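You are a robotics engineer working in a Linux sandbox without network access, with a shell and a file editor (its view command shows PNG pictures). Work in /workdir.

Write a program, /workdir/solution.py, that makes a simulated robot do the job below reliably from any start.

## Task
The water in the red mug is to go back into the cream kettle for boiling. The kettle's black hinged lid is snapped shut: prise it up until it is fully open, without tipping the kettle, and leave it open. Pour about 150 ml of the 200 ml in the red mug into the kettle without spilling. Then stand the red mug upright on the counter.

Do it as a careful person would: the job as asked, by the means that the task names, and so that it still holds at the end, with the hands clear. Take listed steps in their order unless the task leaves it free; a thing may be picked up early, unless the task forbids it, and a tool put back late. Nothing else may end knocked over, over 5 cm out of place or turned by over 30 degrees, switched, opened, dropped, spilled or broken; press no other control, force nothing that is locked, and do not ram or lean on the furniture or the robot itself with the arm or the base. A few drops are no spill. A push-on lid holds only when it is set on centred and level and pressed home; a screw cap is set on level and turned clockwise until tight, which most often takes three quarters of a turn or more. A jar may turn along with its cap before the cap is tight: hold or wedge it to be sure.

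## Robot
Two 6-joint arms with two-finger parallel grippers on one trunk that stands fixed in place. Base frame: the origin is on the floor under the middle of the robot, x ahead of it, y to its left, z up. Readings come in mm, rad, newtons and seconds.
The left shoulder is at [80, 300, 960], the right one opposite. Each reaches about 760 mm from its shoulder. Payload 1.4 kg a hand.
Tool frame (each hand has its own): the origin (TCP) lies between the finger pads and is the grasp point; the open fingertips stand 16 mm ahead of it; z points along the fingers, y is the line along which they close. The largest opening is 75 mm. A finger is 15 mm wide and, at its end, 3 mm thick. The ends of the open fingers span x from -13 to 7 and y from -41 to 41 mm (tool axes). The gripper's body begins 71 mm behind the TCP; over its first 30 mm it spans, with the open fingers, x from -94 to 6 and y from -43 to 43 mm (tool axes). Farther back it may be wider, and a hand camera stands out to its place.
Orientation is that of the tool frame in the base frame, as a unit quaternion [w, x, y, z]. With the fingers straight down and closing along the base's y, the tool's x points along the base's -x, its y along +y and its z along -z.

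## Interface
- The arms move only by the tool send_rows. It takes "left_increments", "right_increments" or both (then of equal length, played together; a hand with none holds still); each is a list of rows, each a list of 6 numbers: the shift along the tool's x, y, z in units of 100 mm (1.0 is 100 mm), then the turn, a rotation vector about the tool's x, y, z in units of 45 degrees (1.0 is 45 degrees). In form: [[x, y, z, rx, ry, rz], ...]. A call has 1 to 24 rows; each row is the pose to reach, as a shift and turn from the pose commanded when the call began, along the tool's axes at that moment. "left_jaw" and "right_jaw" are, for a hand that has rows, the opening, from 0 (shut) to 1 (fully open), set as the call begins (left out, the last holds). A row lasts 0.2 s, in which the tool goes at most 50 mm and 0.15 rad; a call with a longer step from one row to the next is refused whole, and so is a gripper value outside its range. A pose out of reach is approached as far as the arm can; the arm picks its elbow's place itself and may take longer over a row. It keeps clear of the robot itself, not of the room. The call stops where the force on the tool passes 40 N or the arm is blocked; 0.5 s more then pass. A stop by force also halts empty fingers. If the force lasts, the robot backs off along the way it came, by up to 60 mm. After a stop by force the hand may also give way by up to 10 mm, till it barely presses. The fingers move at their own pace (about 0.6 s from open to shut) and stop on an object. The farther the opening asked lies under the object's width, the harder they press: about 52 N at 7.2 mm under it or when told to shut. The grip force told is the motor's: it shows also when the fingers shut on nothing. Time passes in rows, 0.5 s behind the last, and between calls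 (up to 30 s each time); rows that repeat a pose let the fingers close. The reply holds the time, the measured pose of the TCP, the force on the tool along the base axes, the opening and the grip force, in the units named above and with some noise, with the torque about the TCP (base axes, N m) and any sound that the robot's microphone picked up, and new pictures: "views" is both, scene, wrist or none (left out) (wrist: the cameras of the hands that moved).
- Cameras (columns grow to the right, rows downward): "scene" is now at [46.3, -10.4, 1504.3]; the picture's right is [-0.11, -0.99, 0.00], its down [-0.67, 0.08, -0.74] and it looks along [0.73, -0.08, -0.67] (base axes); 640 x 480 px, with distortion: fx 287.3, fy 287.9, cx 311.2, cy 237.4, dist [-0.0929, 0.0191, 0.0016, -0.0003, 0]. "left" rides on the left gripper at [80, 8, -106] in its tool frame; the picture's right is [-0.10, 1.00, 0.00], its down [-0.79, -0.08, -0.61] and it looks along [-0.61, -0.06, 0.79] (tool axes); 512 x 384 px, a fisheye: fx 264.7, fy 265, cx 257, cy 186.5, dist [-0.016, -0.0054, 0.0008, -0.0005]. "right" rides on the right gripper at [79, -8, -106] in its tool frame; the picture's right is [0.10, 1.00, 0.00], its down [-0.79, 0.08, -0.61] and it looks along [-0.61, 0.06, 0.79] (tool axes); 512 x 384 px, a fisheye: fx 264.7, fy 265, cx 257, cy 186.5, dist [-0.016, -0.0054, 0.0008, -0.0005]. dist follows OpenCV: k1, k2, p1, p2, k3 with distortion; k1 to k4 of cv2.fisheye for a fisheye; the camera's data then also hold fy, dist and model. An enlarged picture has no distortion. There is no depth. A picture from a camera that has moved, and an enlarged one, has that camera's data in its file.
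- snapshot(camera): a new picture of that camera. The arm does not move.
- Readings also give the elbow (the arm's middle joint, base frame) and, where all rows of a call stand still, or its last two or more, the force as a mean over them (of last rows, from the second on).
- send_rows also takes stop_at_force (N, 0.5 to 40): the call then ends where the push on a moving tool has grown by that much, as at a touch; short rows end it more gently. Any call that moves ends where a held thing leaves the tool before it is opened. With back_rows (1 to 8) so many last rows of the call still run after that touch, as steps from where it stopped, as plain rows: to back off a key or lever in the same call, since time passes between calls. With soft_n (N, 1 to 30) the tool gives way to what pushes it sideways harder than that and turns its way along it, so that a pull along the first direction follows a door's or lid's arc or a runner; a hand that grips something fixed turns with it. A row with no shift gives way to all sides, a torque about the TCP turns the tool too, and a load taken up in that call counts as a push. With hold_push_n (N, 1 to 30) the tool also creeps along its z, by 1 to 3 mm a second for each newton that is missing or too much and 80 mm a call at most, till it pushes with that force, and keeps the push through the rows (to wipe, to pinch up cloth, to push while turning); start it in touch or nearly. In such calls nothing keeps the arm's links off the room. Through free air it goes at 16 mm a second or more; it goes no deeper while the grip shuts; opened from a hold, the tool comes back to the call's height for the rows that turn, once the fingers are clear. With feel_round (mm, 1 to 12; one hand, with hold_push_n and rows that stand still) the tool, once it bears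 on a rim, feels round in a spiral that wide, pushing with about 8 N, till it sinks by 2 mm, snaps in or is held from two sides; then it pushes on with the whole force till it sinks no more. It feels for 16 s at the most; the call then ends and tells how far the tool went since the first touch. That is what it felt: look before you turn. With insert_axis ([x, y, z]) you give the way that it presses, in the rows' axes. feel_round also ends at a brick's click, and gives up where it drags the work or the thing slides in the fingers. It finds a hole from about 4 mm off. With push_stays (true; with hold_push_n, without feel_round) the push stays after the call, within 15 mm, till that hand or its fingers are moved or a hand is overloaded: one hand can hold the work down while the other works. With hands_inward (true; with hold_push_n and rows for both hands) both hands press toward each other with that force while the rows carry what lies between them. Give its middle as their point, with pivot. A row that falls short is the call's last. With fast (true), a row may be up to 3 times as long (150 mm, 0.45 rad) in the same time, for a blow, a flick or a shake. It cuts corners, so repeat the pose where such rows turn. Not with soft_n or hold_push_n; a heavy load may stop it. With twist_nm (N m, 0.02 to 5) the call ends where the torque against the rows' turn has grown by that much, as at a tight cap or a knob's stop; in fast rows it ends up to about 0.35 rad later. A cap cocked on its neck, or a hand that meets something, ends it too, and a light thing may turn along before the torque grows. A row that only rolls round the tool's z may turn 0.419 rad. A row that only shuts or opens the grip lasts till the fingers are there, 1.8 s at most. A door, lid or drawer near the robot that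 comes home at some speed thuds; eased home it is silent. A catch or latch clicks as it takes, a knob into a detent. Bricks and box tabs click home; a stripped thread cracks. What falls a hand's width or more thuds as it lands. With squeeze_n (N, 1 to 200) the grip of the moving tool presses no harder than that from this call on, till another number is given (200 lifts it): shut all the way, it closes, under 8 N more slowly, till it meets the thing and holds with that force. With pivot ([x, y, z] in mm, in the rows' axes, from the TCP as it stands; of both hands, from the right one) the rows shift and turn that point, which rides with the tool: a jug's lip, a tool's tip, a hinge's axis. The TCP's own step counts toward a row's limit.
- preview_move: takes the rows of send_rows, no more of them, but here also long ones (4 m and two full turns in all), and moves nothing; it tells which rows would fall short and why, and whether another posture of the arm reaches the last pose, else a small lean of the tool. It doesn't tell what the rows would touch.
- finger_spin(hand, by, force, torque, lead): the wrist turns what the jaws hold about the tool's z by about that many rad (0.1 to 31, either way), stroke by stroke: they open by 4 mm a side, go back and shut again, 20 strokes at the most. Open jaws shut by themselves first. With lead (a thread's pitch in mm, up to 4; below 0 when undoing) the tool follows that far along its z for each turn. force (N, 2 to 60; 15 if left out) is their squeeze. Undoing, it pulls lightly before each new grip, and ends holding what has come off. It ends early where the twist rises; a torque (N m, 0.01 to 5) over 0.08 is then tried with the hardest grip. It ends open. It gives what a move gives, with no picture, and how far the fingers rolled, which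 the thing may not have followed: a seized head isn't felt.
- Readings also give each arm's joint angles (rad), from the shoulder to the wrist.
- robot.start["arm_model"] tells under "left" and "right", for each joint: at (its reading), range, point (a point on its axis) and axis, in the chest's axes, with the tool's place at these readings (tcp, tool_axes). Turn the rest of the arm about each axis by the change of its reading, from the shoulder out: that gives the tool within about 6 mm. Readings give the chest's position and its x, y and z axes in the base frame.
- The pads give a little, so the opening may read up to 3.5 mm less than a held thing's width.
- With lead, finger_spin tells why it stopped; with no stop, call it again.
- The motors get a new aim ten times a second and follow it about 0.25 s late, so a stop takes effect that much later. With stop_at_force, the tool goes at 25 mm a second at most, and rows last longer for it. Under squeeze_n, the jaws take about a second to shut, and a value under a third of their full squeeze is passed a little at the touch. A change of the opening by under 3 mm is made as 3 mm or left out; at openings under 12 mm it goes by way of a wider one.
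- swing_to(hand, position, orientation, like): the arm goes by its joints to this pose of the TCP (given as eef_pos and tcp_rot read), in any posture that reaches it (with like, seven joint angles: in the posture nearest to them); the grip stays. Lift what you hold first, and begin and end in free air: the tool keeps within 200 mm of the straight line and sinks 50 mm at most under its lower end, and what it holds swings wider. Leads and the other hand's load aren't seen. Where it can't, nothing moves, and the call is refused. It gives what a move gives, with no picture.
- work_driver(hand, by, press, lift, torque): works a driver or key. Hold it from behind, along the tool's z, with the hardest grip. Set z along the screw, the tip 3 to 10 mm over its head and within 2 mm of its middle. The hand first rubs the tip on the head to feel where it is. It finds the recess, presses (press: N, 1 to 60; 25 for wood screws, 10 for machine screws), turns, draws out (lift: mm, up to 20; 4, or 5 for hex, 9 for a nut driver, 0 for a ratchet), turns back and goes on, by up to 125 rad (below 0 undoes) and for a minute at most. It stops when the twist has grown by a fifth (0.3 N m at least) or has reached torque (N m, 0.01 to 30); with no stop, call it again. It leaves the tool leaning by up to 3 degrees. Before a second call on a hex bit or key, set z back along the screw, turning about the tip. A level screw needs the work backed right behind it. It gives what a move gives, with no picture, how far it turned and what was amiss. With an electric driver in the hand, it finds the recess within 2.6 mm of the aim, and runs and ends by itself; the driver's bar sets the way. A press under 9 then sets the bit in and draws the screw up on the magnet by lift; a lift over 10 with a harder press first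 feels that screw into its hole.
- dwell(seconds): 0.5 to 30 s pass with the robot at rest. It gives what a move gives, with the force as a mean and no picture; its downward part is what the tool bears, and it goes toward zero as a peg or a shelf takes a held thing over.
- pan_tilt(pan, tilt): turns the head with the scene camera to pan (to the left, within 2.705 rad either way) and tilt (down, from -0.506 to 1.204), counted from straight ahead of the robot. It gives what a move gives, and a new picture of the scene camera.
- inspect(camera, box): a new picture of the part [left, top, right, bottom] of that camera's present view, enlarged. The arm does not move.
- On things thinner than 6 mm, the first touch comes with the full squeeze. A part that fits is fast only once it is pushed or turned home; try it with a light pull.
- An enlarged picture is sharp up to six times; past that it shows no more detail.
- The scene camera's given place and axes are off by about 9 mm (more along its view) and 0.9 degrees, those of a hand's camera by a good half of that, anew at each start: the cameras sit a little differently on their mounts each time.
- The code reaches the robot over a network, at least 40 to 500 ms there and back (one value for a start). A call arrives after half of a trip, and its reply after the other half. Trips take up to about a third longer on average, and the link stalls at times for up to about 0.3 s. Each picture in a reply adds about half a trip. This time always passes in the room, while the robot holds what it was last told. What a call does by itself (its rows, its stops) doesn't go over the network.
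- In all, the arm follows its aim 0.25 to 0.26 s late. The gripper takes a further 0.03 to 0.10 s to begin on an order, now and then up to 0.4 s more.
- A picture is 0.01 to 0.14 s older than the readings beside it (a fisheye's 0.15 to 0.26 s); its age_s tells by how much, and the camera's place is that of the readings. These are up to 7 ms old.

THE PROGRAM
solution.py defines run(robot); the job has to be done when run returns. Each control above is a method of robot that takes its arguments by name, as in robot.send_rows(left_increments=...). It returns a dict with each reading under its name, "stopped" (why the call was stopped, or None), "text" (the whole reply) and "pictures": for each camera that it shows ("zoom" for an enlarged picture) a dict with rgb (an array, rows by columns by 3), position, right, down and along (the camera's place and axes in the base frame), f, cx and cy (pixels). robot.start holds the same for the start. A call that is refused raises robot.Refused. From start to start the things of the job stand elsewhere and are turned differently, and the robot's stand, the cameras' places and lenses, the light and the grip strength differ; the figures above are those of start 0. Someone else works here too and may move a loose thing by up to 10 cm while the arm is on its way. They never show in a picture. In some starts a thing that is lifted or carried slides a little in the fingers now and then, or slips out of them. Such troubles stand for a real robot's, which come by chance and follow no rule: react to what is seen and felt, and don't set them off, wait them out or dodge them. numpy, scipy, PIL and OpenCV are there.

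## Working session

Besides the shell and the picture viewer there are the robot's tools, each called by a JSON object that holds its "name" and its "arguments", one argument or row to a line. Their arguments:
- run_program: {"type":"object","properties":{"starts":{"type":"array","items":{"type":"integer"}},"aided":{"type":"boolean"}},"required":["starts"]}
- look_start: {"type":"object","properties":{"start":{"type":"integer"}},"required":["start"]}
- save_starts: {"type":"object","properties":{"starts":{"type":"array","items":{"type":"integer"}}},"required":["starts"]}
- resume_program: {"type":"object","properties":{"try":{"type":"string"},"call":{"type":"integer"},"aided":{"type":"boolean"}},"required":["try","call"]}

Start 0 reads:
clock: 0.0
left_eef_pos: [306.0, 300.1, 1032.9]
left_tcp_rot: [0.001, -0.001, 1.0, -0.005]
left_force: [-1.5, 0.6, 0.2]
left_moment: [-0.02, 0.01, 0.0]
left_width: 75.1
left_grasp_force: 0.0
left_joint angles: [-0.005, 0.084, 0.0, 1.525, 1.529, 1.562, -0.003]
left_elbow: [102.1, 299.9, 1223.0]
right_eef_pos: [236.5, -463.4, 1034.9]
right_tcp_rot: [0.0, 0.002, 1.0, -0.006]
right_force: [0.7, 0.1, -0.3]
right_moment: [-0.02, -0.02, 0.01]
right_width: 75.1
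right_grasp_force: 0.1
right_joint angles: [-0.632, 0.023, 0.0, 1.583, 1.529, 1.581, -0.628]
right_elbow: [81.0, -315.1, 1224.0]
chest position: [0.1, 0.0, 959.9]
chest axes: [[1.0, 0.0, 0.0], [0.0, 1.0, 0.0], [0.0, 0.0, 1.0]]
head pan, tilt: [-0.112, 0.738]
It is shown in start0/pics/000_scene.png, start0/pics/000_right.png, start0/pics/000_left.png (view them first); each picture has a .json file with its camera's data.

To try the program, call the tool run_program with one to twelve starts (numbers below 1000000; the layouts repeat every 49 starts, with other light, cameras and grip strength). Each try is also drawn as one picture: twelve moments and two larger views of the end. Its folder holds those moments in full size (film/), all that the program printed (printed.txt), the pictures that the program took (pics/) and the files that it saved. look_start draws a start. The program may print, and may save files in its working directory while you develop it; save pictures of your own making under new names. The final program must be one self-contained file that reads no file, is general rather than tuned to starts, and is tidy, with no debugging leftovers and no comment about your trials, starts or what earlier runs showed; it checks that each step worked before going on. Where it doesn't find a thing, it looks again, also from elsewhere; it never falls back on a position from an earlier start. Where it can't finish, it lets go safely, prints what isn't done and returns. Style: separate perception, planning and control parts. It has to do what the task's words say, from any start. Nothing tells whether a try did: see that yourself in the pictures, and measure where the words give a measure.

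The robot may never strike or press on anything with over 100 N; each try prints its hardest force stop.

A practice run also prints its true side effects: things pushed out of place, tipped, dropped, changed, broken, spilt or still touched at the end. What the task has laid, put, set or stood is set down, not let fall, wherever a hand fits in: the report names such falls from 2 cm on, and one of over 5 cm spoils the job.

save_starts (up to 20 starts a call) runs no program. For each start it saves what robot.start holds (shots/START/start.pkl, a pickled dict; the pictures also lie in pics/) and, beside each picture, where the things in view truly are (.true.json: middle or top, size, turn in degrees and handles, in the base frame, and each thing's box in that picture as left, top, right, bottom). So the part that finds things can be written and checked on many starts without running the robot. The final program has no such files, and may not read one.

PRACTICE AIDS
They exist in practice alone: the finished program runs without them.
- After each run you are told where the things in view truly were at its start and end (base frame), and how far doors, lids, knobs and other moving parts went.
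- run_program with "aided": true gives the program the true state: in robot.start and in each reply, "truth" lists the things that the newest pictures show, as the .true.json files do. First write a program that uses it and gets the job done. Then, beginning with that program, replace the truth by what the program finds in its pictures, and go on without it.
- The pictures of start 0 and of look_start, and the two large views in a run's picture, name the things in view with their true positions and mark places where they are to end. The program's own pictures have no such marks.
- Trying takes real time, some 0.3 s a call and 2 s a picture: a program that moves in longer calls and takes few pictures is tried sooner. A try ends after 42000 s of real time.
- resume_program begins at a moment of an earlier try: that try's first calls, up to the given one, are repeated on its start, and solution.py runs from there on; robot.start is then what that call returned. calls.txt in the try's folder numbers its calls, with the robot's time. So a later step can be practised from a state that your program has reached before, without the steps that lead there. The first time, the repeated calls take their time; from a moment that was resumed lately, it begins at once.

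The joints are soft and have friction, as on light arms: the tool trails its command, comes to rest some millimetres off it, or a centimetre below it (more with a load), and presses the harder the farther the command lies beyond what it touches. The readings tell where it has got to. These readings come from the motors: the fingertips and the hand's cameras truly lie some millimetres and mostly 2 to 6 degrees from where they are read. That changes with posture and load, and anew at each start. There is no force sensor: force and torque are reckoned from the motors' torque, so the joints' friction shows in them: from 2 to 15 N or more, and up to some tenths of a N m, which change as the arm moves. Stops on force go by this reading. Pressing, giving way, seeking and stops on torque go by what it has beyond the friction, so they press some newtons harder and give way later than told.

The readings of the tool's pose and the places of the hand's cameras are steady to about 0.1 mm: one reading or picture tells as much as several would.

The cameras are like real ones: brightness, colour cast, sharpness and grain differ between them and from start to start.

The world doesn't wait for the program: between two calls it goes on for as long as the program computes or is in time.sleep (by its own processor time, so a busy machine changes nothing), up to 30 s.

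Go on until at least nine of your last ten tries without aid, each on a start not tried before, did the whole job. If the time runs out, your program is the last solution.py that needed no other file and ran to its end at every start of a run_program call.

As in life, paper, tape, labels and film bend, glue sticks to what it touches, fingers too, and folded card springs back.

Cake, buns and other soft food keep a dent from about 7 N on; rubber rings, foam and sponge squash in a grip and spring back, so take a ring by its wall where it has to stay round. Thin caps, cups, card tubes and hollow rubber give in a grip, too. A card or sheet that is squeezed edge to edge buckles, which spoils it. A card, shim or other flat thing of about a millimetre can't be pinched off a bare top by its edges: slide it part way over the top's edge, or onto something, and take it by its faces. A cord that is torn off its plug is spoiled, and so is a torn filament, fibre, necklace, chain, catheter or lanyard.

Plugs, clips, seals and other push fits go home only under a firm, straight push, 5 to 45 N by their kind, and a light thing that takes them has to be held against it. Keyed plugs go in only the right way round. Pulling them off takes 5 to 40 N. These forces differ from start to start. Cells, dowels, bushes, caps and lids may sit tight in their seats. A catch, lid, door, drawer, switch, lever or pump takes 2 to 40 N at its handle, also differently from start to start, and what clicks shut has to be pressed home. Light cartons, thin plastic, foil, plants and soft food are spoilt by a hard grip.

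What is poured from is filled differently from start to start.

```bash
cd /workdir; ls -laR . | head -50; cat start0/pics/*.json; nproc; free -g; python3 -V; pip list 2>/dev/null
```

```text
.:
total 16
drwxr-xr-x  4 agent agent 4096 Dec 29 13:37 .
drwxr-xr-x 22 root  root  4096 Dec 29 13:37 ..
drwxr-xr-x  2 agent agent 4096 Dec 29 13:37 pics
drwxr-xr-x  3 agent agent 4096 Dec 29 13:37 start0

./pics:
total 8
drwxr-xr-x 2 agent agent 4096 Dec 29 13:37 .
drwxr-xr-x 4 agent agent 4096 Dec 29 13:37 ..

./start0:
total 12
drwxr-xr-x 3 agent agent 4096 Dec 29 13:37 .
drwxr-xr-x 4 agent agent 4096 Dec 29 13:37 ..
drwxr-xr-x 2 agent agent 4096 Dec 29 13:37 pics

./start0/pics:
total 968
drwxr-xr-x 2 agent agent   4096 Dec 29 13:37 .
drwxr-xr-x 3 agent agent   4096 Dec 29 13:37 ..
-rw-r--r-- 1 agent agent    273 Jan  1  1970 000_left.json
-rw-r--r-- 1 agent agent 249786 Jan  1  1970 000_left.png
-rw-r--r-- 1 agent agent    275 Jan  1  1970 000_right.json
-rw-r--r-- 1 agent agent 263603 Jan  1  1970 000_right.png
-rw-r--r-- 1 agent agent    274 Jan  1  1970 000_scene.json
-rw-r--r-- 1 agent agent 451940 Jan  1  1970 000_scene.png
{"position": [226.4, 308.9, 1138.3], "right": [0.0963, 0.9953, -0.0082], "down": [0.7854, -0.071, 0.615], "along": [0.6115, -0.0656, -0.7886], "f": 264.7, "cx": 257.0, "cy": 186.5, "fy": 265.0, "dist": [-0.016, -0.0054, 0.0008, -0.0005], "model": "fisheye", "age_s": 0.242}{"position": [156.8, -468.7, 1141.7], "right": [-0.0937, 0.9956, -0.0117], "down": [0.7871, 0.0812, 0.6114], "along": [0.6096, 0.0481, -0.7912], "f": 264.7, "cx": 257.0, "cy": 186.5, "fy": 265.0, "dist": [-0.016, -0.0054, 0.0008, -0.0005], "model": "fisheye", "age_s": 0.221}{"position": [46.3, -10.4, 1504.3], "right": [-0.1121, -0.9937, 0.0], "down": [-0.669, 0.0755, -0.7394], "along":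 [0.7347, -0.0829, -0.6733], "f": 287.3, "cx": 311.2, "cy": 237.4, "fy": 287.9, "dist": [-0.0929, 0.0191, 0.0016, -0.0003, 0], "model": "radial", "age_s": 0.023}2
               total        used        free      shared  buff/cache   available
Mem:               3           0           3           0           0           3
Swap:              0           0           0
Python 3.13.15
```

View /workdir/start0/pics/000_scene.png

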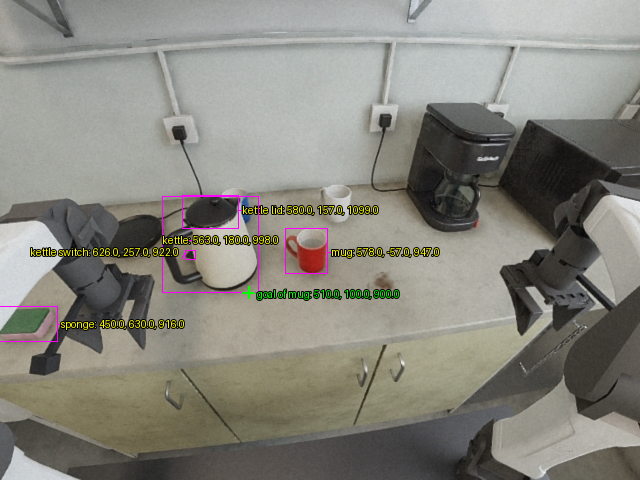

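View /workdir/start0/pics/000_right.png

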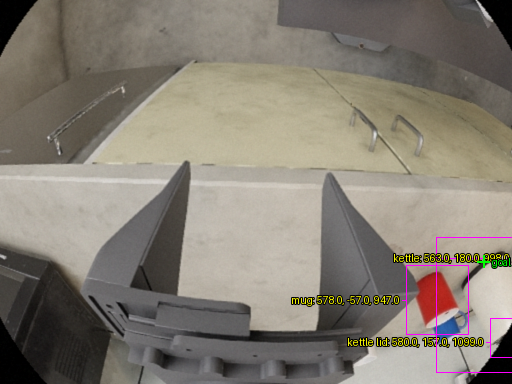

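View /workdir/start0/pics/000_left.png

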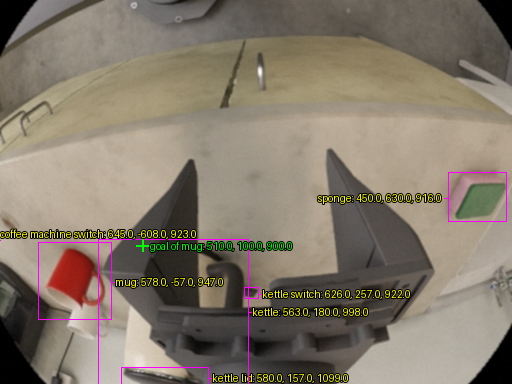

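{"name": "save_starts", "arguments": {
  "starts": [0,1,2,3,4,5,6,7,8,9,10,11,12,13,14,15,16,17,18,19]
}}

```text
shots/0: start.pkl, pics/000_scene.true.json, pics/000_right.true.json, pics/000_left.true.json
shots/1: start.pkl, pics/000_scene.true.json, pics/000_right.true.json, pics/000_left.true.json
shots/2: start.pkl, pics/000_scene.true.json, pics/000_right.true.json, pics/000_left.true.json
shots/3: start.pkl, pics/000_scene.true.json, pics/000_right.true.json, pics/000_left.true.json
shots/4: start.pkl, pics/000_scene.true.json, pics/000_right.true.json, pics/000_left.true.json
shots/5: start.pkl, pics/000_scene.true.json, pics/000_right.true.json, pics/000_left.true.json
shots/6: start.pkl, pics/000_scene.true.json, pics/000_right.true.json, pics/000_left.true.json
shots/7: start.pkl, pics/000_scene.true.json, pics/000_right.true.json, pics/000_left.true.json
shots/8: start.pkl, pics/000_scene.true.json, pics/000_right.true.json, pics/000_left.true.json
shots/9: start.pkl, pics/000_scene.true.json, pics/000_right.true.json, pics/000_left.true.json
shots/10: start.pkl, pics/000_scene.true.json, pics/000_right.true.json, pics/000_left.true.json
shots/11: start.pkl, pics/000_scene.true.json, pics/000_right.true.json, pics/000_left.true.json
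shots/12: start.pkl, pics/000_scene.true.json, pics/000_right.true.json, pics/000_left.true.json
shots/13: start.pkl, pics/000_scene.true.json, pics/000_right.true.json, pics/000_left.true.json
shots/14: start.pkl, pics/000_scene.true.json, pics/000_right.true.json, pics/000_left.true.json
shots/15: start.pkl, pics/000_scene.true.json, pics/000_right.true.json, pics/000_left.true.json
shots/16: start.pkl, pics/000_scene.true.json, pics/000_right.true.json, pics/000_left.true.json
shots/17: start.pkl, pics/000_scene.true.json, pics/000_right.true.json, pics/000_left.true.json
shots/18: start.pkl, pics/000_scene.true.json, pics/000_right.true.json, pics/000_left.true.json
shots/19: start.pkl, pics/000_scene.true.json, pics/000_right.true.json, pics/000_left.true.json
```

{"name": "look_start", "arguments": {
  "start": 1
}}

```text
clock: 0.0
left_eef_pos: [303.2, 299.0, 1032.9]
left_tcp_rot: [-0.005, 0.004, 1.0, -0.001]
left_force: [-0.9, -0.2, -0.1]
left_moment: [-0.02, 0.03, -0.02]
left_width: 75.1
left_grasp_force: 0.1
left_joint angles: [0.005, 0.086, 0.0, 1.527, 1.539, 1.569, -0.003]
left_elbow: [102.0, 300.0, 1223.1]
right_eef_pos: [237.0, -463.3, 1034.7]
right_tcp_rot: [0.0, 0.0, 1.0, -0.005]
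right_force: [0.2, -0.2, -0.9]
right_moment: [-0.03, 0.02, -0.02]
right_width: 75.1
right_grasp_force: 0.0
right_joint angles: [-0.632, 0.024, 0.0, 1.583, 1.529, 1.578, -0.63]
right_elbow: [80.9, -315.0, 1224.0]
chest position: [-0.1, 0.1, 959.9]
chest axes: [[1.0, 0.0, 0.0], [0.0, 1.0, 0.0], [0.0, 0.0, 1.0]]
head pan, tilt: [-0.021, 0.801]
pictures: runs/002_start1/pics/000_scene.png, runs/002_start1/pics/000_right.png, runs/002_start1/pics/000_left.png
```

{"name": "save_starts", "arguments": {
  "starts": [20,21,22,23,24,25,26,27,28,29,30,31,32,33,34,35,36,37,38,39]
}}

```text
shots/20: start.pkl, pics/000_scene.true.json, pics/000_right.true.json, pics/000_left.true.json
shots/21: start.pkl, pics/000_scene.true.json, pics/000_right.true.json, pics/000_left.true.json
shots/22: start.pkl, pics/000_scene.true.json, pics/000_right.true.json, pics/000_left.true.json
shots/23: start.pkl, pics/000_scene.true.json, pics/000_right.true.json, pics/000_left.true.json
shots/24: start.pkl, pics/000_scene.true.json, pics/000_right.true.json, pics/000_left.true.json
shots/25: start.pkl, pics/000_scene.true.json, pics/000_right.true.json, pics/000_left.true.json
shots/26: start.pkl, pics/000_scene.true.json, pics/000_right.true.json, pics/000_left.true.json
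shots/27: start.pkl, pics/000_scene.true.json, pics/000_right.true.json, pics/000_left.true.json
shots/28: start.pkl, pics/000_scene.true.json, pics/000_right.true.json, pics/000_left.true.json
shots/29: start.pkl, pics/000_scene.true.json, pics/000_right.true.json, pics/000_left.true.json
shots/30: start.pkl, pics/000_scene.true.json, pics/000_right.true.json, pics/000_left.true.json
shots/31: start.pkl, pics/000_scene.true.json, pics/000_right.true.json, pics/000_left.true.json
shots/32: start.pkl, pics/000_scene.true.json, pics/000_right.true.json, pics/000_left.true.json
shots/33: start.pkl, pics/000_scene.true.json, pics/000_right.true.json, pics/000_left.true.json
shots/34: start.pkl, pics/000_scene.true.json, pics/000_right.true.json, pics/000_left.true.json
shots/35: start.pkl, pics/000_scene.true.json, pics/000_right.true.json, pics/000_left.true.json
shots/36: start.pkl, pics/000_scene.true.json, pics/000_right.true.json, pics/000_left.true.json
shots/37: start.pkl, pics/000_scene.true.json, pics/000_right.true.json, pics/000_left.true.json
shots/38: start.pkl, pics/000_scene.true.json, pics/000_right.true.json, pics/000_left.true.json
shots/39: start.pkl, pics/000_scene.true.json, pics/000_right.true.json, pics/000_left.true.json
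```

```bash
cd /workdir; ls -R shots/0; cat shots/0/pics/000_scene.true.json; echo; cat shots/0/pics/000_left.true.json; python3 -c "
import pickle,numpy as np
d=pickle.load(open('shots/0/start.pkl','rb'))
for k,v in d.items():
    if k=='pictures':
        for c,p in v.items(): print(c,{a:(b if a!='rgb' else b.shape) for a,b in p.items()})
    else: print(k,repr(v))
import scipy,cv2,PIL
print(np.__version__,scipy.__version__,cv2.__version__,PIL.__version__)
try:
    import matplotlib; print('mpl')
except Exception as e: print(e)
"
```

```text
shots/0:
pics
start.pkl

shots/0/pics:
000_left.json
000_left.png
000_left.true.json
000_right.json
000_right.png
000_right.true.json
000_scene.json
000_scene.png
000_scene.true.json
{"time_s": 0.0, "things": [{"name": "kettle lid", "centre": [580.0, 157.0, 1099.0], "handles": [[590.0, 145.0, 1122.0]], "moves": "turns", "axis": [-0.8, -0.6, 0.0], "pivot": [545.0, 204.0, 1099.0], "now": -0.0, "shut_open": [0.0, 82.0], "box": [182, 195, 238, 228]}, {"name": "mug", "centre": [578.0, -57.0, 947.0], "size": [116.0, 78.0, 95.0], "yaw": 64.0, "tilt": 0, "foot_top_z": [900.0, 995.0], "handles": [[601.0, -9.0, 955.0]], "box": [285, 228, 327, 273]}, {"name": "kettle", "centre": [563.0, 180.0, 998.0], "size": [219.0, 156.0, 196.0], "yaw": 127.0, "tilt": 0, "foot_top_z": [900.0, 1096.0], "handles": [[507.0, 255.0, 1013.0]], "box": [162, 196, 258, 292]}, {"name": "tea counter", "top": [510.0, 100.0, 900.0], "size": [1200.0, 300.0], "yaw": -90.0}, {"name": "kettle switch", "centre": [626.0, 257.0, 922.0], "handles": [[628.0, 262.0, 926.0]], "moves": "turns", "axis": [-0.92, 0.4, 0.0], "pivot": [611.0, 221.0, 922.0], "now": -0.0, "shut_open": [0.0, 14.0], "box": [185, 250, 195, 259]}, {"name": "sponge", "centre": [450.0, 630.0, 916.0], "corners":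 [[417.0, 587.0, 929.0], [477.0, 583.0, 903.0], [483.0, 673.0, 903.0], [423.0, 677.0, 903.0]], "top_z": 932.0, "box": [-2, 306, 57, 341]}, {"name": "coffee machine switch", "centre": [645.0, -608.0, 923.0], "handles": [[642.0, -609.0, 915.0]], "moves": "turns", "axis": [0.55, -0.83, 0.0], "pivot": [646.0, -607.0, 923.0], "now": -7.0, "shut_open": [-7.0, 7.0]}]}
{"time_s": 0.0, "things": [{"name": "kettle lid", "centre": [580.0, 157.0, 1099.0], "handles": [[590.0, 145.0, 1122.0]], "moves": "turns", "axis": [-0.8, -0.6, 0.0], "pivot": [545.0, 204.0, 1099.0], "now": -0.0, "shut_open": [0.0, 82.0], "box": [121, 367, 208, 409]}, {"name": "mug", "centre": [578.0, -57.0, 947.0], "size": [116.0, 78.0, 95.0], "yaw": 64.0, "tilt": 0, "foot_top_z": [900.0, 995.0], "handles": [[601.0, -9.0, 955.0]], "box": [38, 242, 111, 319]}, {"name": "kettle", "centre": [563.0, 180.0, 998.0], "size": [219.0, 156.0, 196.0], "yaw": 127.0, "tilt": 0, "foot_top_z": [900.0, 1096.0], "handles": [[507.0, 255.0, 1013.0]], "box": [98, 239, 248, 388]}, {"name": "tea counter", "top": [510.0, 100.0, 900.0], "size": [1200.0, 300.0], "yaw": -90.0}, {"name": "kettle switch", "centre": [626.0, 257.0, 922.0], "handles": [[628.0, 262.0, 926.0]], "moves": "turns", "axis": [-0.92, 0.4, 0.0], "pivot": [611.0, 221.0, 922.0], "now": -0.0, "shut_open": [0.0, 14.0], "box": [244, 287, 258, 298]}, {"name": "sponge", "centre": [450.0, 630.0, 916.0], "corners": [[417.0, 587.0, 929.0], [477.0, 583.0, 903.0], [483.0, 673.0, 903.0], [423.0, 677.0, 903.0]], "top_z": 932.0, "box": [448, 172, 506, 221]}, {"name": "coffee machine switch", "centre": [645.0, -608.0, 923.0], "handles": [[642.0, -609.0, 915.0]], "moves": "turns", "axis": [0.55, -0.83, 0.0], "pivot": [646.0, -607.0, 923.0], "now": -7.0, "shut_open": [-7.0, 7.0], "box":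 [-16, 259, -10, 269]}]}stopped None
text 'clock: 0.0\nleft_eef_pos: [306.0, 300.1, 1032.9]\nleft_tcp_rot: [0.001, -0.001, 1.0, -0.005]\nleft_force: [-1.5, 0.6, 0.2]\nleft_moment: [-0.02, 0.01, 0.0]\nleft_width: 75.1\nleft_grasp_force: 0.0\nleft_joint angles: [-0.005, 0.084, 0.0, 1.525, 1.529, 1.562, -0.003]\nleft_elbow: [102.1, 299.9, 1223.0]\nright_eef_pos: [236.5, -463.4, 1034.9]\nright_tcp_rot: [0.0, 0.002, 1.0, -0.006]\nright_force: [0.7, 0.1, -0.3]\nright_moment: [-0.02, -0.02, 0.01]\nright_width: 75.1\nright_grasp_force: 0.1\nright_joint angles: [-0.632, 0.023, 0.0, 1.583, 1.529, 1.581, -0.628]\nright_elbow: [81.0, -315.1, 1224.0]\nchest position: [0.1, 0.0, 959.9]\nchest axes: [[1.0, 0.0, 0.0], [0.0, 1.0, 0.0], [0.0, 0.0, 1.0]]\nhead pan, tilt: [-0.112, 0.738]'
clock 0.0
left_eef_pos [306.0, 300.1, 1032.9]
left_tcp_rot [0.001, -0.001, 1.0, -0.005]
left_force [-1.5, 0.6, 0.2]
left_moment [-0.02, 0.01, 0.0]
left_width 75.1
left_grasp_force 0.0
left_joint angles [-0.005, 0.084, 0.0, 1.525, 1.529, 1.562, -0.003]
left_elbow [102.1, 299.9, 1223.0]
right_eef_pos [236.5, -463.4, 1034.9]
right_tcp_rot [0.0, 0.002, 1.0, -0.006]
right_force [0.7, 0.1, -0.3]
right_moment [-0.02, -0.02, 0.01]
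right_width 75.1
right_grasp_force 0.1
right_joint angles [-0.632, 0.023, 0.0, 1.583, 1.529, 1.581, -0.628]
right_elbow [81.0, -315.1, 1224.0]
chest position [0.1, 0.0, 959.9]
chest axes [[1.0, 0.0, 0.0], [0.0, 1.0, 0.0], [0.0, 0.0, 1.0]]
head pan, tilt [-0.112, 0.738]
scene {'position': array([  46.3,  -10.4, 1504.3]), 'right': array([-0.1121, -0.9937,  0.    ]), 'down': array([-0.669 ,  0.0755, -0.7394]), 'along': array([ 0.7347, -0.0829, -0.6733]), 'f': 287.3, 'cx': 311.2, 'cy': 237.4, 'fy': 287.9, 'dist': array([-0.0929,  0.0191,  0.0016, -0.0003,  0.    ]), 'model': 'radial', 'age_s': 0.023, 'rgb': (480, 640, 3)}
right {'position': array([ 156.8, -468.7, 1141.7]), 'right': array([-0.0937,  0.9956, -0.0117]), 'down': array([0.7871, 0.0812, 0.6114]), 'along': array([ 0.6096,  0.0481, -0.7912]), 'f': 264.7, 'cx': 257.0, 'cy': 186.5, 'fy': 265.0, 'dist': array([-0.016 , -0.0054,  0.0008, -0.0005]), 'model': 'fisheye', 'age_s': 0.221, 'rgb': (384, 512, 3)}
left {'position': array([ 226.4,  308.9, 1138.3]), 'right': array([ 0.0963,  0.9953, -0.0082]), 'down': array([ 0.7854, -0.071 ,  0.615 ]), 'along': array([ 0.6115, -0.0656, -0.7886]), 'f': 264.7, 'cx': 257.0, 'cy': 186.5, 'fy': 265.0, 'dist': array([-0.016 , -0.0054,  0.0008, -0.0005]), 'model': 'fisheye', 'age_s': 0.242, 'rgb': (384, 512, 3)}
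arm_model {'left': {'at': [-0.00489, 0.0843, 0.0, 1.52559, 1.52926, 1.56259, -0.00384], 'range': [[-2.58309, 3.01942], [-1.53589, 2.05949], [0.0, 0.0], [0.03491, 3.05433], [-1.53589, 1.53589], [0.03491, 3.10669], [-2.05949, 2.05949]], 'point': [[60.0, 300.0, -40.9], [80.0, 300.1, 0.0], [80.0, 300.1, 0.0], [102.2, 300.2, 263.1], [349.4, 301.4, 313.4], [389.1, 301.6, 239.5], [349.6, 301.1, 204.1]], 'axis': [[0.0, 0.0, -1.0], [-0.0049, 1.0, 0.0], [0.0, 0.0, 0.0], [-0.0049, 1.0, 0.0], [-0.0049, 1.0, 0.0], [1.0, 0.0049, 0.0025], [-0.0026, 0.0083, 1.0]], 'slides': [False, False, False, False, False, False, False], 'tcp': [306.0, 300.0, 73.0], 'tool_axes': [[-1.0, -0.001, -0.0026], [-0.0009, 1.0, -0.0083], [0.0026, -0.0083, -1.0]]}, 'right': {'at': [-0.63198, 0.02286, 0.0, 1.58319, 1.52891, 1.58057, -0.62814], 'range': [[-2.58309, 3.01942], [-1.53589, 2.05949], [0.0, 0.0], [0.03491, 3.05433], [-1.53589, 1.53589], [0.03491, 3.10669], [-2.05949, 2.05949]], 'point': [[60.0, -300.0, -40.9], [76.2, -311.8, 0.0], [76.2, -311.8, 0.0], [81.0, -315.4, 263.9], [280.3, -461.3, 315.3], [312.5, -484.9, 241.5], [280.6, -462.0, 206.0]], 'axis': [[0.0, 0.0, 1.0], [0.5908, 0.8068, 0.0], [0.0, 0.0, 0.0], [0.5908, 0.8068, 0.0], [0.5908, 0.8068, 0.0], [-0.8068, 0.5908, -0.0067], [-0.0004, -0.0118, -0.9999]], 'slides': [False, False, False, False, False, False, False], 'tcp': [236.6, -463.3, 75.0], 'tool_axes': [[-1.0, 0.004, 0.0003], [0.004, 0.9999, -0.0118], [-0.0004, -0.0118, -0.9999]]}}
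2.3.5 1.16.1 4.12.0 12.3.0
No module named 'matplotlib'
```

{"name": "save_starts", "arguments": {
  "starts": [40,41,42,43,44,45,46,47,48]
}}

```text
shots/40: start.pkl, pics/000_scene.true.json, pics/000_right.true.json, pics/000_left.true.json
shots/41: start.pkl, pics/000_scene.true.json, pics/000_right.true.json, pics/000_left.true.json
shots/42: start.pkl, pics/000_scene.true.json, pics/000_right.true.json, pics/000_left.true.json
shots/43: start.pkl, pics/000_scene.true.json, pics/000_right.true.json, pics/000_left.true.json
shots/44: start.pkl, pics/000_scene.true.json, pics/000_right.true.json, pics/000_left.true.json
shots/45: start.pkl, pics/000_scene.true.json, pics/000_right.true.json, pics/000_left.true.json
shots/46: start.pkl, pics/000_scene.true.json, pics/000_right.true.json, pics/000_left.true.json
shots/47: start.pkl, pics/000_scene.true.json, pics/000_right.true.json, pics/000_left.true.json
shots/48: start.pkl, pics/000_scene.true.json, pics/000_right.true.json, pics/000_left.true.json
```

```bash
cd /workdir; mkdir -p dev out; cat > dev/summ.py <<'E'
import json,pickle,glob,numpy as np
for s in range(49):
    try: t=json.load(open(f'shots/{s}/pics/000_scene.true.json'))
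    except: continue
    d=pickle.load(open(f'shots/{s}/start.pkl','rb'))
    T={x['name']:x for x in t['things']}
    k=T.get('kettle');m=T.get('mug');l=T.get('kettle lid');c=T.get('tea counter')
    print(s,'K',k['centre'],k['size'],k['yaw'],'L',l['centre'],l['handles'][0],l['pivot'],l['shut_open'],'\n    M',m['centre'],m['size'],m['yaw'],m['handles'],m['foot_top_z'],'C',c['top'],c['yaw'],[n for n in T if n not in('kettle','mug','kettle lid','tea counter','kettle switch')], d['left_eef_pos'],d['right_eef_pos'])
E
python3 dev/summ.py
```

```text
0 K [563.0, 180.0, 998.0] [219.0, 156.0, 196.0] 127.0 L [580.0, 157.0, 1099.0] [590.0, 145.0, 1122.0] [545.0, 204.0, 1099.0] [0.0, 82.0] 
    M [578.0, -57.0, 947.0] [116.0, 78.0, 95.0] 64.0 [[601.0, -9.0, 955.0]] [900.0, 995.0] C [510.0, 100.0, 900.0] -90.0 ['sponge', 'coffee machine switch'] [306.0, 300.1, 1032.9] [236.5, -463.4, 1034.9]
1 K [435.0, 74.0, 998.0] [219.0, 156.0, 196.0] 115.0 L [446.0, 49.0, 1099.0] [454.0, 34.0, 1122.0] [422.0, 102.0, 1099.0] [0.0, 82.0] 
    M [649.0, -270.0, 947.0] [116.0, 78.0, 95.0] 38.0 [[691.0, -237.0, 955.0]] [900.0, 995.0] C [510.0, 0.0, 900.0] -90.0 ['sponge'] [303.2, 299.0, 1032.9] [237.0, -463.3, 1034.7]
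2 K [527.0, 195.0, 998.0] [219.0, 156.0, 196.0] 120.0 L [541.0, 171.0, 1099.0] [549.0, 157.0, 1122.0] [513.0, 221.0, 1099.0] [0.0, 82.0] 
    M [618.0, -118.0, 947.0] [116.0, 78.0, 95.0] 11.0 [[670.0, -108.0, 955.0]] [900.0, 995.0] C [560.0, 50.0, 900.0] -90.0 ['sponge', 'left tea cupboard door'] [302.4, 300.3, 887.4] [305.7, -302.2, 883.9]
3 K [465.0, 176.0, 998.0] [219.0, 156.0, 196.0] 88.0 L [464.0, 148.0, 1099.0] [464.0, 132.0, 1122.0] [466.0, 206.0, 1099.0] [0.0, 82.0] 
    M [630.0, 100.0, 947.0] [116.0, 78.0, 95.0] 136.0 [[592.0, 138.0, 955.0]] [900.0, 995.0] C [510.0, 50.0, 900.0] -90.0 ['sponge'] [305.9, 300.1, 1032.3] [236.6, -463.2, 1034.8]
4 K [547.0, 251.0, 998.0] [219.0, 156.0, 196.0] -78.0 L [541.0, 279.0, 1099.0] [537.0, 295.0, 1122.0] [553.0, 222.0, 1099.0] [0.0, 82.0] 
    M [448.0, 37.0, 947.0] [116.0, 78.0, 95.0] 62.0 [[473.0, 84.0, 955.0]] [900.0, 995.0] C [560.0, 100.0, 900.0] -90.0 ['sponge', 'parts carton', 'right tea cupboard door'] [302.8, 300.0, 889.8] [305.8, -297.6, 884.1]
5 K [400.0, 147.0, 998.0] [219.0, 156.0, 196.0] -89.0 L [401.0, 175.0, 1099.0] [400.0, 191.0, 1122.0] [401.0, 117.0, 1099.0] [0.0, 82.0] 
    M [433.0, -167.0, 947.0] [116.0, 78.0, 95.0] -172.0 [[380.0, -175.0, 955.0]] [900.0, 995.0] C [510.0, 50.0, 900.0] -90.0 ['sponge'] [289.4, 377.1, 1031.1] [236.3, -462.5, 1033.9]
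6 K [499.0, 184.0, 998.0] [219.0, 156.0, 196.0] -87.0 L [498.0, 212.0, 1099.0] [496.0, 228.0, 1122.0] [501.0, 154.0, 1099.0] [0.0, 82.0] 
    M [687.0, 100.0, 947.0] [116.0, 78.0, 95.0] 136.0 [[649.0, 138.0, 955.0]] [900.0, 995.0] C [560.0, 50.0, 900.0] -90.0 ['sponge', 'parts carton', 'left tea cupboard door'] [308.7, 297.9, 886.0] [306.5, -297.8, 884.3]
7 K [579.0, 187.0, 998.0] [219.0, 156.0, 196.0] -2.0 L [551.0, 188.0, 1099.0] [535.0, 188.0, 1122.0] [609.0, 186.0, 1099.0] [0.0, 82.0] 
    M [850.0, -273.0, 947.0] [116.0, 78.0, 95.0] 38.0 [[892.0, -240.0, 955.0]] [900.0, 995.0] C [660.0, -50.0, 900.0] -90.0 ['sponge', 'left tea cupboard door', 'parts carton'] [397.5, 302.6, 886.1] [398.2, -301.4, 884.6]
8 K [530.0, 232.0, 998.0] [219.0, 156.0, 196.0] 121.0 L [544.0, 208.0, 1099.0] [553.0, 194.0, 1122.0] [514.0, 257.0, 1099.0] [0.0, 82.0] 
    M [478.0, -73.0, 947.0] [116.0, 78.0, 95.0] 82.0 [[485.0, -20.0, 955.0]] [900.0, 995.0] C [560.0, 100.0, 900.0] -90.0 ['sponge', 'parts carton', 'right tea cupboard door'] [305.0, 297.7, 885.0] [307.2, -297.2, 884.7]
9 K [552.0, -3.0, 998.0] [219.0, 156.0, 196.0] 77.0 L [545.0, -31.0, 1099.0] [542.0, -47.0, 1122.0] [559.0, 26.0, 1099.0] [0.0, 82.0] 
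    M [739.0, 50.0, 947.0] [116.0, 78.0, 95.0] 136.0 [[701.0, 88.0, 955.0]] [900.0, 995.0] C [610.0, 0.0, 900.0] -90.0 ['sponge', 'left tea cupboard door'] [392.9, 300.7, 890.4] [306.1, -297.9, 884.3]
10 K [532.0, 123.0, 998.0] [219.0, 156.0, 196.0] -56.0 L [516.0, 146.0, 1099.0] [507.0, 160.0, 1122.0] [548.0, 98.0, 1099.0] [0.0, 82.0] 
    M [750.0, -263.0, 947.0] [116.0, 78.0, 95.0] 38.0 [[792.0, -230.0, 955.0]] [900.0, 995.0] C [560.0, -50.0, 900.0] -90.0 ['sponge', 'left tea cupboard door'] [306.2, 302.3, 885.2] [307.5, -299.9, 884.6]
11 K [537.0, 200.0, 998.0] [219.0, 156.0, 196.0] 100.0 L [542.0, 172.0, 1099.0] [545.0, 156.0, 1122.0] [532.0, 230.0, 1099.0] [0.0, 82.0] 
    M [557.0, -120.0, 947.0] [116.0, 78.0, 95.0] 23.0 [[606.0, -99.0, 955.0]] [900.0, 995.0] C [560.0, 50.0, 900.0] -90.0 ['sponge', 'parts carton', 'left tea cupboard door'] [307.2, 302.2, 885.1] [306.2, -299.5, 884.3]
12 K [509.0, 97.0, 998.0] [219.0, 156.0, 196.0] 55.0 L [493.0, 74.0, 1099.0] [484.0, 60.0, 1122.0] [527.0, 121.0, 1099.0] [0.0, 82.0] 
    M [409.0, -200.0, 947.0] [116.0, 78.0, 95.0] 93.0 [[407.0, -147.0, 955.0]] [900.0, 995.0] C [560.0, -150.0, 900.0] -90.0 ['sponge', 'left tea cupboard door', 'middle tea cupboard door'] [302.7, 300.8, 886.4] [294.4, -376.0, 884.1]
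13 K [559.0, 106.0, 998.0] [219.0, 156.0, 196.0] 103.0 L [565.0, 78.0, 1099.0] [569.0, 62.0, 1122.0] [552.0, 135.0, 1099.0] [0.0, 82.0] 
    M [850.0, -346.0, 947.0] [116.0, 78.0, 95.0] 38.0 [[892.0, -313.0, 955.0]] [900.0, 995.0] C [660.0, -150.0, 900.0] -90.0 ['sponge', 'left tea cupboard door', 'middle tea cupboard door'] [398.2, 303.3, 885.7] [398.5, -301.9, 884.5]
14 K [593.0, 112.0, 998.0] [219.0, 156.0, 196.0] 54.0 L [576.0, 90.0, 1099.0] [566.0, 77.0, 1122.0] [610.0, 137.0, 1099.0] [0.0, 82.0] 
    M [628.0, -237.0, 947.0] [116.0, 78.0, 95.0] 109.0 [[610.0, -186.0, 955.0]] [900.0, 995.0] C [660.0, -50.0, 900.0] -90.0 ['sponge', 'left tea cupboard door'] [397.3, 302.7, 886.2] [397.6, -303.1, 884.5]
15 K [563.0, 148.0, 998.0] [219.0, 156.0, 196.0] 7.0 L [535.0, 145.0, 1099.0] [519.0, 142.0, 1122.0] [593.0, 151.0, 1099.0] [0.0, 82.0] 
    M [780.0, 100.0, 947.0] [116.0, 78.0, 95.0] 136.0 [[742.0, 138.0, 955.0]] [900.0, 995.0] C [660.0, 50.0, 900.0] -90.0 ['sponge', 'parts carton', 'left tea cupboard door'] [399.3, 303.1, 885.6] [397.7, -300.2, 884.2]
16 K [579.0, 73.0, 998.0] [219.0, 156.0, 196.0] 95.0 L [581.0, 45.0, 1099.0] [583.0, 29.0, 1122.0] [577.0, 103.0, 1099.0] [0.0, 82.0] 
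    M [608.0, -178.0, 947.0] [116.0, 78.0, 95.0] -55.0 [[639.0, -222.0, 955.0]] [900.0, 995.0] C [510.0, 0.0, 900.0] -90.0 ['sponge'] [306.1, 301.9, 1033.4] [236.5, -463.9, 1034.8]
17 K [548.0, 221.0, 998.0] [219.0, 156.0, 196.0] 83.0 L [544.0, 193.0, 1099.0] [542.0, 177.0, 1122.0] [552.0, 251.0, 1099.0] [0.0, 82.0] 
    M [725.0, -220.0, 947.0] [116.0, 78.0, 95.0] 38.0 [[767.0, -187.0, 955.0]] [900.0, 995.0] C [610.0, 50.0, 900.0] -90.0 ['sponge'] [306.7, 298.8, 884.4] [309.1, -298.9, 884.6]
18 K [497.0, 160.0, 998.0] [219.0, 156.0, 196.0] -173.0 L [525.0, 163.0, 1099.0] [541.0, 166.0, 1122.0] [467.0, 157.0, 1099.0] [0.0, 82.0] 
    M [707.0, -220.0, 947.0] [116.0, 78.0, 95.0] 38.0 [[749.0, -187.0, 955.0]] [900.0, 995.0] C [560.0, 50.0, 900.0] -90.0 ['sponge', 'parts carton', 'left tea cupboard door'] [307.0, 300.7, 885.1] [308.5, -299.4, 884.6]
19 K [579.0, 177.0, 998.0] [219.0, 156.0, 196.0] 134.0 L [598.0, 156.0, 1099.0] [610.0, 145.0, 1122.0] [559.0, 199.0, 1099.0] [0.0, 82.0] 
    M [850.0, -288.0, 947.0] [116.0, 78.0, 95.0] 38.0 [[892.0, -255.0, 955.0]] [900.0, 995.0] C [660.0, -150.0, 900.0] -90.0 ['sponge', 'left tea cupboard door', 'middle tea cupboard door'] [398.0, 299.7, 885.9] [397.8, -300.2, 884.6]
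20 K [559.0, 111.0, 998.0] [219.0, 156.0, 196.0] 143.0 L [581.0, 94.0, 1099.0] [594.0, 84.0, 1122.0] [535.0, 129.0, 1099.0] [0.0, 82.0] 
    M [559.0, -180.0, 947.0] [116.0, 78.0, 95.0] 90.0 [[559.0, -126.0, 955.0]] [900.0, 995.0] C [560.0, 0.0, 900.0] -90.0 ['sponge', 'parts carton', 'left tea cupboard door'] [305.9, 300.3, 885.7] [307.0, -299.1, 884.2]
21 K [552.0, 178.0, 998.0] [219.0, 156.0, 196.0] 80.0 L [547.0, 150.0, 1099.0] [545.0, 134.0, 1122.0] [557.0, 208.0, 1099.0] [0.0, 82.0] 
    M [750.0, -197.0, 947.0] [116.0, 78.0, 95.0] 38.0 [[792.0, -164.0, 955.0]] [900.0, 995.0] C [560.0, -50.0, 900.0] -90.0 ['sponge', 'left tea cupboard door'] [305.7, 300.6, 885.3] [308.3, -299.6, 884.7]
22 K [557.0, 151.0, 998.0] [219.0, 156.0, 196.0] 90.0 L [556.0, 123.0, 1099.0] [557.0, 107.0, 1122.0] [557.0, 182.0, 1099.0] [0.0, 82.0] 
    M [539.0, -120.0, 947.0] [116.0, 78.0, 95.0] 180.0 [[485.0, -120.0, 955.0]] [900.0, 995.0] C [510.0, 50.0, 900.0] -90.0 ['sponge'] [318.5, 300.5, 1032.4] [236.9, -462.9, 1034.6]
23 K [569.0, 211.0, 998.0] [219.0, 156.0, 196.0] 178.0 L [597.0, 210.0, 1099.0] [613.0, 210.0, 1122.0] [539.0, 212.0, 1099.0] [0.0, 82.0] 
    M [681.0, -152.0, 947.0] [116.0, 78.0, 95.0] 179.0 [[628.0, -151.0, 955.0]] [900.0, 995.0] C [660.0, -50.0, 900.0] -90.0 ['sponge', 'left tea cupboard door'] [397.1, 302.8, 884.7] [396.3, -298.4, 884.2]
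24 K [541.0, 243.0, 998.0] [219.0, 156.0, 196.0] -175.0 L [569.0, 244.0, 1099.0] [585.0, 246.0, 1122.0] [511.0, 240.0, 1099.0] [0.0, 82.0] 
    M [446.0, -32.0, 947.0] [116.0, 78.0, 95.0] -105.0 [[432.0, -84.0, 955.0]] [900.0, 995.0] C [560.0, 50.0, 900.0] -90.0 ['sponge', 'parts carton', 'left tea cupboard door'] [305.3, 300.8, 884.8] [306.4, -299.2, 884.5]
25 K [603.0, 144.0, 998.0] [219.0, 156.0, 196.0] -101.0 L [609.0, 172.0, 1099.0] [611.0, 188.0, 1122.0] [597.0, 115.0, 1099.0] [0.0, 82.0] 
    M [528.0, -149.0, 947.0] [116.0, 78.0, 95.0] 82.0 [[536.0, -96.0, 955.0]] [900.0, 995.0] C [660.0, -50.0, 900.0] -90.0 ['sponge', 'left tea cupboard door', 'parts carton'] [394.3, 297.6, 887.0] [395.7, -300.9, 884.0]
26 K [496.0, 159.0, 998.0] [219.0, 156.0, 196.0] -96.0 L [499.0, 187.0, 1099.0] [500.0, 203.0, 1122.0] [493.0, 129.0, 1099.0] [0.0, 82.0] 
    M [714.0, -220.0, 947.0] [116.0, 78.0, 95.0] 38.0 [[756.0, -187.0, 955.0]] [900.0, 995.0] C [560.0, 50.0, 900.0] -90.0 ['sponge', 'parts carton', 'left tea cupboard door'] [307.9, 302.5, 884.9] [305.6, -302.3, 883.8]
27 K [546.0, 91.0, 998.0] [219.0, 156.0, 196.0] 101.0 L [551.0, 63.0, 1099.0] [554.0, 47.0, 1122.0] [540.0, 120.0, 1099.0] [0.0, 82.0] 
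    M [750.0, -292.0, 947.0] [116.0, 78.0, 95.0] 38.0 [[792.0, -259.0, 955.0]] [900.0, 995.0] C [560.0, -150.0, 900.0] -90.0 ['sponge', 'left tea cupboard door', 'middle tea cupboard door'] [307.8, 301.4, 884.7] [303.3, -299.6, 884.6]
28 K [470.0, 168.0, 998.0] [219.0, 156.0, 196.0] -77.0 L [464.0, 196.0, 1099.0] [460.0, 212.0, 1122.0] [476.0, 139.0, 1099.0] [0.0, 82.0] 
    M [719.0, -220.0, 947.0] [116.0, 78.0, 95.0] 38.0 [[761.0, -187.0, 955.0]] [900.0, 995.0] C [560.0, 50.0, 900.0] -90.0 ['sponge', 'left tea cupboard door', 'parts carton'] [292.8, 377.8, 884.9] [305.6, -299.1, 884.2]
29 K [507.0, 105.0, 998.0] [219.0, 156.0, 196.0] -149.0 L [531.0, 119.0, 1099.0] [545.0, 128.0, 1122.0] [481.0, 89.0, 1099.0] [0.0, 82.0] 
    M [385.0, -111.0, 947.0] [116.0, 78.0, 95.0] -87.0 [[387.0, -164.0, 955.0]] [900.0, 995.0] C [510.0, 50.0, 900.0] -90.0 ['sponge'] [306.0, 299.7, 1032.8] [237.6, -464.3, 1035.0]
30 K [561.0, 172.0, 998.0] [219.0, 156.0, 196.0] 98.0 L [564.0, 144.0, 1099.0] [567.0, 128.0, 1122.0] [557.0, 202.0, 1099.0] [0.0, 82.0] 
    M [786.0, -220.0, 947.0] [116.0, 78.0, 95.0] 38.0 [[828.0, -187.0, 955.0]] [900.0, 995.0] C [660.0, 50.0, 900.0] -90.0 ['sponge', 'parts carton'] [302.9, 300.0, 890.4] [397.0, -303.1, 884.4]
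31 K [517.0, 275.0, 998.0] [219.0, 156.0, 196.0] -132.0 L [536.0, 295.0, 1099.0] [547.0, 308.0, 1122.0] [497.0, 252.0, 1099.0] [0.0, 82.0] 
    M [492.0, -59.0, 947.0] [116.0, 78.0, 95.0] -166.0 [[440.0, -72.0, 955.0]] [900.0, 995.0] C [560.0, 50.0, 900.0] -90.0 ['sponge', 'parts carton', 'left tea cupboard door'] [306.3, 300.8, 884.4] [306.9, -299.0, 884.3]
32 K [569.0, 204.0, 998.0] [219.0, 156.0, 196.0] 69.0 L [559.0, 178.0, 1099.0] [553.0, 163.0, 1122.0] [580.0, 232.0, 1099.0] [0.0, 82.0] 
    M [803.0, -220.0, 947.0] [116.0, 78.0, 95.0] 38.0 [[845.0, -187.0, 955.0]] [900.0, 995.0] C [660.0, 50.0, 900.0] -90.0 ['sponge', 'parts carton', 'left tea cupboard door'] [398.2, 299.8, 885.6] [399.3, -299.9, 884.5]
33 K [509.0, 197.0, 998.0] [219.0, 156.0, 196.0] -128.0 L [526.0, 219.0, 1099.0] [536.0, 232.0, 1122.0] [490.0, 173.0, 1099.0] [0.0, 82.0] 
    M [750.0, -223.0, 947.0] [116.0, 78.0, 95.0] 38.0 [[792.0, -190.0, 955.0]] [900.0, 995.0] C [560.0, 0.0, 900.0] -90.0 ['sponge', 'left tea cupboard door', 'parts carton'] [307.5, 302.7, 885.1] [306.9, -299.9, 884.3]
34 K [594.0, 88.0, 998.0] [219.0, 156.0, 196.0] -79.0 L [589.0, 116.0, 1099.0] [586.0, 132.0, 1122.0] [599.0, 59.0, 1099.0] [0.0, 82.0] 
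    M [501.0, -134.0, 947.0] [116.0, 78.0, 95.0] -38.0 [[543.0, -167.0, 955.0]] [900.0, 995.0] C [560.0, 50.0, 900.0] -90.0 ['sponge', 'parts carton', 'left tea cupboard door'] [305.9, 302.1, 884.8] [305.8, -301.5, 884.3]
35 K [558.0, 163.0, 998.0] [219.0, 156.0, 196.0] 82.0 L [554.0, 135.0, 1099.0] [552.0, 119.0, 1122.0] [562.0, 193.0, 1099.0] [0.0, 82.0] 
    M [791.0, -320.0, 947.0] [116.0, 78.0, 95.0] 38.0 [[833.0, -287.0, 955.0]] [900.0, 995.0] C [660.0, -50.0, 900.0] -90.0 ['sponge', 'left tea cupboard door'] [398.3, 302.9, 884.7] [396.5, -299.1, 884.0]
36 K [539.0, 65.0, 998.0] [219.0, 156.0, 196.0] 19.0 L [512.0, 57.0, 1099.0] [497.0, 51.0, 1122.0] [567.0, 75.0, 1099.0] [0.0, 82.0] 
    M [555.0, -196.0, 947.0] [116.0, 78.0, 95.0] -130.0 [[521.0, -237.0, 955.0]] [900.0, 995.0] C [510.0, 0.0, 900.0] -90.0 ['sponge'] [305.9, 300.6, 1032.9] [237.0, -462.1, 1034.3]
37 K [589.0, 158.0, 998.0] [219.0, 156.0, 196.0] 33.0 L [566.0, 143.0, 1099.0] [552.0, 134.0, 1122.0] [614.0, 175.0, 1099.0] [0.0, 82.0] 
    M [586.0, -198.0, 947.0] [116.0, 78.0, 95.0] 15.0 [[638.0, -184.0, 955.0]] [900.0, 995.0] C [660.0, -50.0, 900.0] -90.0 ['sponge', 'left tea cupboard door', 'parts carton'] [397.2, 299.6, 885.3] [394.2, -302.9, 884.4]
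38 K [514.0, 136.0, 998.0] [219.0, 156.0, 196.0] -73.0 L [507.0, 163.0, 1099.0] [501.0, 178.0, 1122.0] [523.0, 107.0, 1099.0] [0.0, 82.0] 
    M [753.0, -270.0, 947.0] [116.0, 78.0, 95.0] 38.0 [[795.0, -237.0, 955.0]] [900.0, 995.0] C [610.0, 0.0, 900.0] -90.0 ['sponge', 'left tea cupboard door'] [306.1, 300.2, 885.5] [307.9, -298.6, 884.7]
39 K [615.0, 88.0, 998.0] [219.0, 156.0, 196.0] -48.0 L [597.0, 110.0, 1099.0] [585.0, 122.0, 1122.0] [635.0, 66.0, 1099.0] [0.0, 82.0] 
    M [850.0, -294.0, 947.0] [116.0, 78.0, 95.0] 38.0 [[892.0, -261.0, 955.0]] [900.0, 995.0] C [660.0, -150.0, 900.0] -90.0 ['sponge', 'middle tea cupboard door', 'left tea cupboard door'] [393.6, 302.7, 887.4] [397.7, -299.8, 884.9]
40 K [534.0, 310.0, 998.0] [219.0, 156.0, 196.0] 102.0 L [539.0, 282.0, 1099.0] [543.0, 266.0, 1122.0] [528.0, 339.0, 1099.0] [0.0, 82.0] 
    M [431.0, 51.0, 947.0] [116.0, 78.0, 95.0] 85.0 [[436.0, 104.0, 955.0]] [900.0, 995.0] C [560.0, 100.0, 900.0] -90.0 ['sponge', 'parts carton', 'right tea cupboard door'] [308.7, 297.4, 885.2] [306.7, -299.4, 884.4]
41 K [535.0, 176.0, 998.0] [219.0, 156.0, 196.0] -162.0 L [562.0, 184.0, 1099.0] [577.0, 190.0, 1122.0] [507.0, 167.0, 1099.0] [0.0, 82.0] 
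    M [643.0, -117.0, 947.0] [116.0, 78.0, 95.0] 103.0 [[630.0, -64.0, 955.0]] [900.0, 995.0] C [610.0, 0.0, 900.0] -90.0 ['sponge', 'left tea cupboard door'] [305.1, 300.1, 885.5] [306.0, -302.1, 884.0]
42 K [522.0, 175.0, 998.0] [219.0, 156.0, 196.0] 56.0 L [505.0, 152.0, 1099.0] [497.0, 138.0, 1122.0] [538.0, 200.0, 1099.0] [0.0, 82.0] 
    M [636.0, -200.0, 947.0] [116.0, 78.0, 95.0] 14.0 [[688.0, -186.0, 955.0]] [900.0, 995.0] C [610.0, 0.0, 900.0] -90.0 ['sponge', 'left tea cupboard door'] [304.5, 300.0, 887.2] [307.3, -298.2, 884.5]
43 K [500.0, 142.0, 998.0] [219.0, 156.0, 196.0] 135.0 L [519.0, 122.0, 1099.0] [531.0, 111.0, 1122.0] [479.0, 164.0, 1099.0] [0.0, 82.0] 
    M [750.0, -286.0, 947.0] [116.0, 78.0, 95.0] 38.0 [[792.0, -253.0, 955.0]] [900.0, 995.0] C [560.0, -150.0, 900.0] -90.0 ['sponge', 'left tea cupboard door', 'middle tea cupboard door'] [308.2, 299.6, 885.3] [306.3, -302.5, 884.4]
44 K [597.0, 167.0, 998.0] [219.0, 156.0, 196.0] 2.0 L [569.0, 167.0, 1099.0] [553.0, 166.0, 1122.0] [627.0, 168.0, 1099.0] [0.0, 82.0] 
    M [649.0, -170.0, 947.0] [116.0, 78.0, 95.0] 116.0 [[625.0, -122.0, 955.0]] [900.0, 995.0] C [660.0, -50.0, 900.0] -90.0 ['sponge', 'left tea cupboard door', 'parts carton'] [398.1, 299.6, 885.3] [394.8, -302.4, 884.6]
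45 K [537.0, 91.0, 998.0] [219.0, 156.0, 196.0] -89.0 L [538.0, 119.0, 1099.0] [537.0, 135.0, 1122.0] [538.0, 61.0, 1099.0] [0.0, 82.0] 
    M [750.0, -303.0, 947.0] [116.0, 78.0, 95.0] 38.0 [[792.0, -270.0, 955.0]] [900.0, 995.0] C [560.0, -150.0, 900.0] -90.0 ['sponge', 'left tea cupboard door', 'middle tea cupboard door'] [306.4, 301.2, 884.4] [306.2, -298.7, 884.5]
46 K [592.0, 38.0, 998.0] [219.0, 156.0, 196.0] 68.0 L [581.0, 12.0, 1099.0] [575.0, -3.0, 1122.0] [603.0, 66.0, 1099.0] [0.0, 82.0] 
    M [791.0, -320.0, 947.0] [116.0, 78.0, 95.0] 38.0 [[833.0, -287.0, 955.0]] [900.0, 995.0] C [660.0, -50.0, 900.0] -90.0 ['sponge', 'left tea cupboard door'] [396.4, 302.7, 885.7] [398.5, -299.6, 884.5]
47 K [605.0, 151.0, 998.0] [219.0, 156.0, 196.0] 90.0 L [604.0, 123.0, 1099.0] [605.0, 107.0, 1122.0] [605.0, 182.0, 1099.0] [0.0, 82.0] 
    M [461.0, -81.0, 947.0] [116.0, 78.0, 95.0] -177.0 [[408.0, -84.0, 955.0]] [900.0, 995.0] C [560.0, 50.0, 900.0] -90.0 ['sponge', 'parts carton', 'left tea cupboard door'] [307.6, 300.0, 884.4] [304.8, -302.3, 883.7]
48 K [516.0, 181.0, 998.0] [219.0, 156.0, 196.0] -153.0 L [541.0, 193.0, 1099.0] [555.0, 201.0, 1122.0] [489.0, 167.0, 1099.0] [0.0, 82.0] 
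    M [594.0, -80.0, 947.0] [116.0, 78.0, 95.0] -163.0 [[543.0, -96.0, 955.0]] [900.0, 995.0] C [510.0, 100.0, 900.0] -90.0 ['sponge', 'coffee machine switch'] [306.6, 302.3, 1033.4] [235.5, -461.7, 1034.4]
```

```bash
cd /workdir; cat > dev/mont.py <<'E'
import sys,cv2,numpy as np
def mont(files,out,cols=3,scale=1.0,labels=None):
    ims=[]
    for i,f in enumerate(files):
        im=cv2.imread(f) if isinstance(f,str) else f.copy()
        im=cv2.resize(im,None,fx=scale,fy=scale,interpolation=cv2.INTER_AREA if scale<1 else cv2.INTER_CUBIC)
        lab=labels[i] if labels else (f[-28:] if isinstance(f,str) else str(i))
        cv2.putText(im,str(lab),(4,16),0,0.5,(0,255,255),1)
        ims.append(im)
    H=max(i.shape[0] for i in ims);W=max(i.shape[1] for i in ims)
    rows=(len(ims)+cols-1)//cols
    M=np.zeros((rows*H,cols*W,3),np.uint8)
    for i,im in enumerate(ims):
        M[i//cols*H:i//cols*H+im.shape[0],i%cols*W:i%cols*W+im.shape[1]]=im
    cv2.imwrite(out,M)
if __name__=='__main__':
    mont(sys.argv[4:],sys.argv[1],int(sys.argv[2]),float(sys.argv[3]))
E
python3 dev/mont.py out/m1.png 3 1 $(for s in 1 2 3 4 5 6 7 9 10; do echo shots/$s/pics/000_scene.png; done)
python3 dev/mont.py out/m2.png 3 1 $(for s in 12 13 15 17 23 29 31 40 47; do echo shots/$s/pics/000_scene.png; done)
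```

```text
(no output)
```

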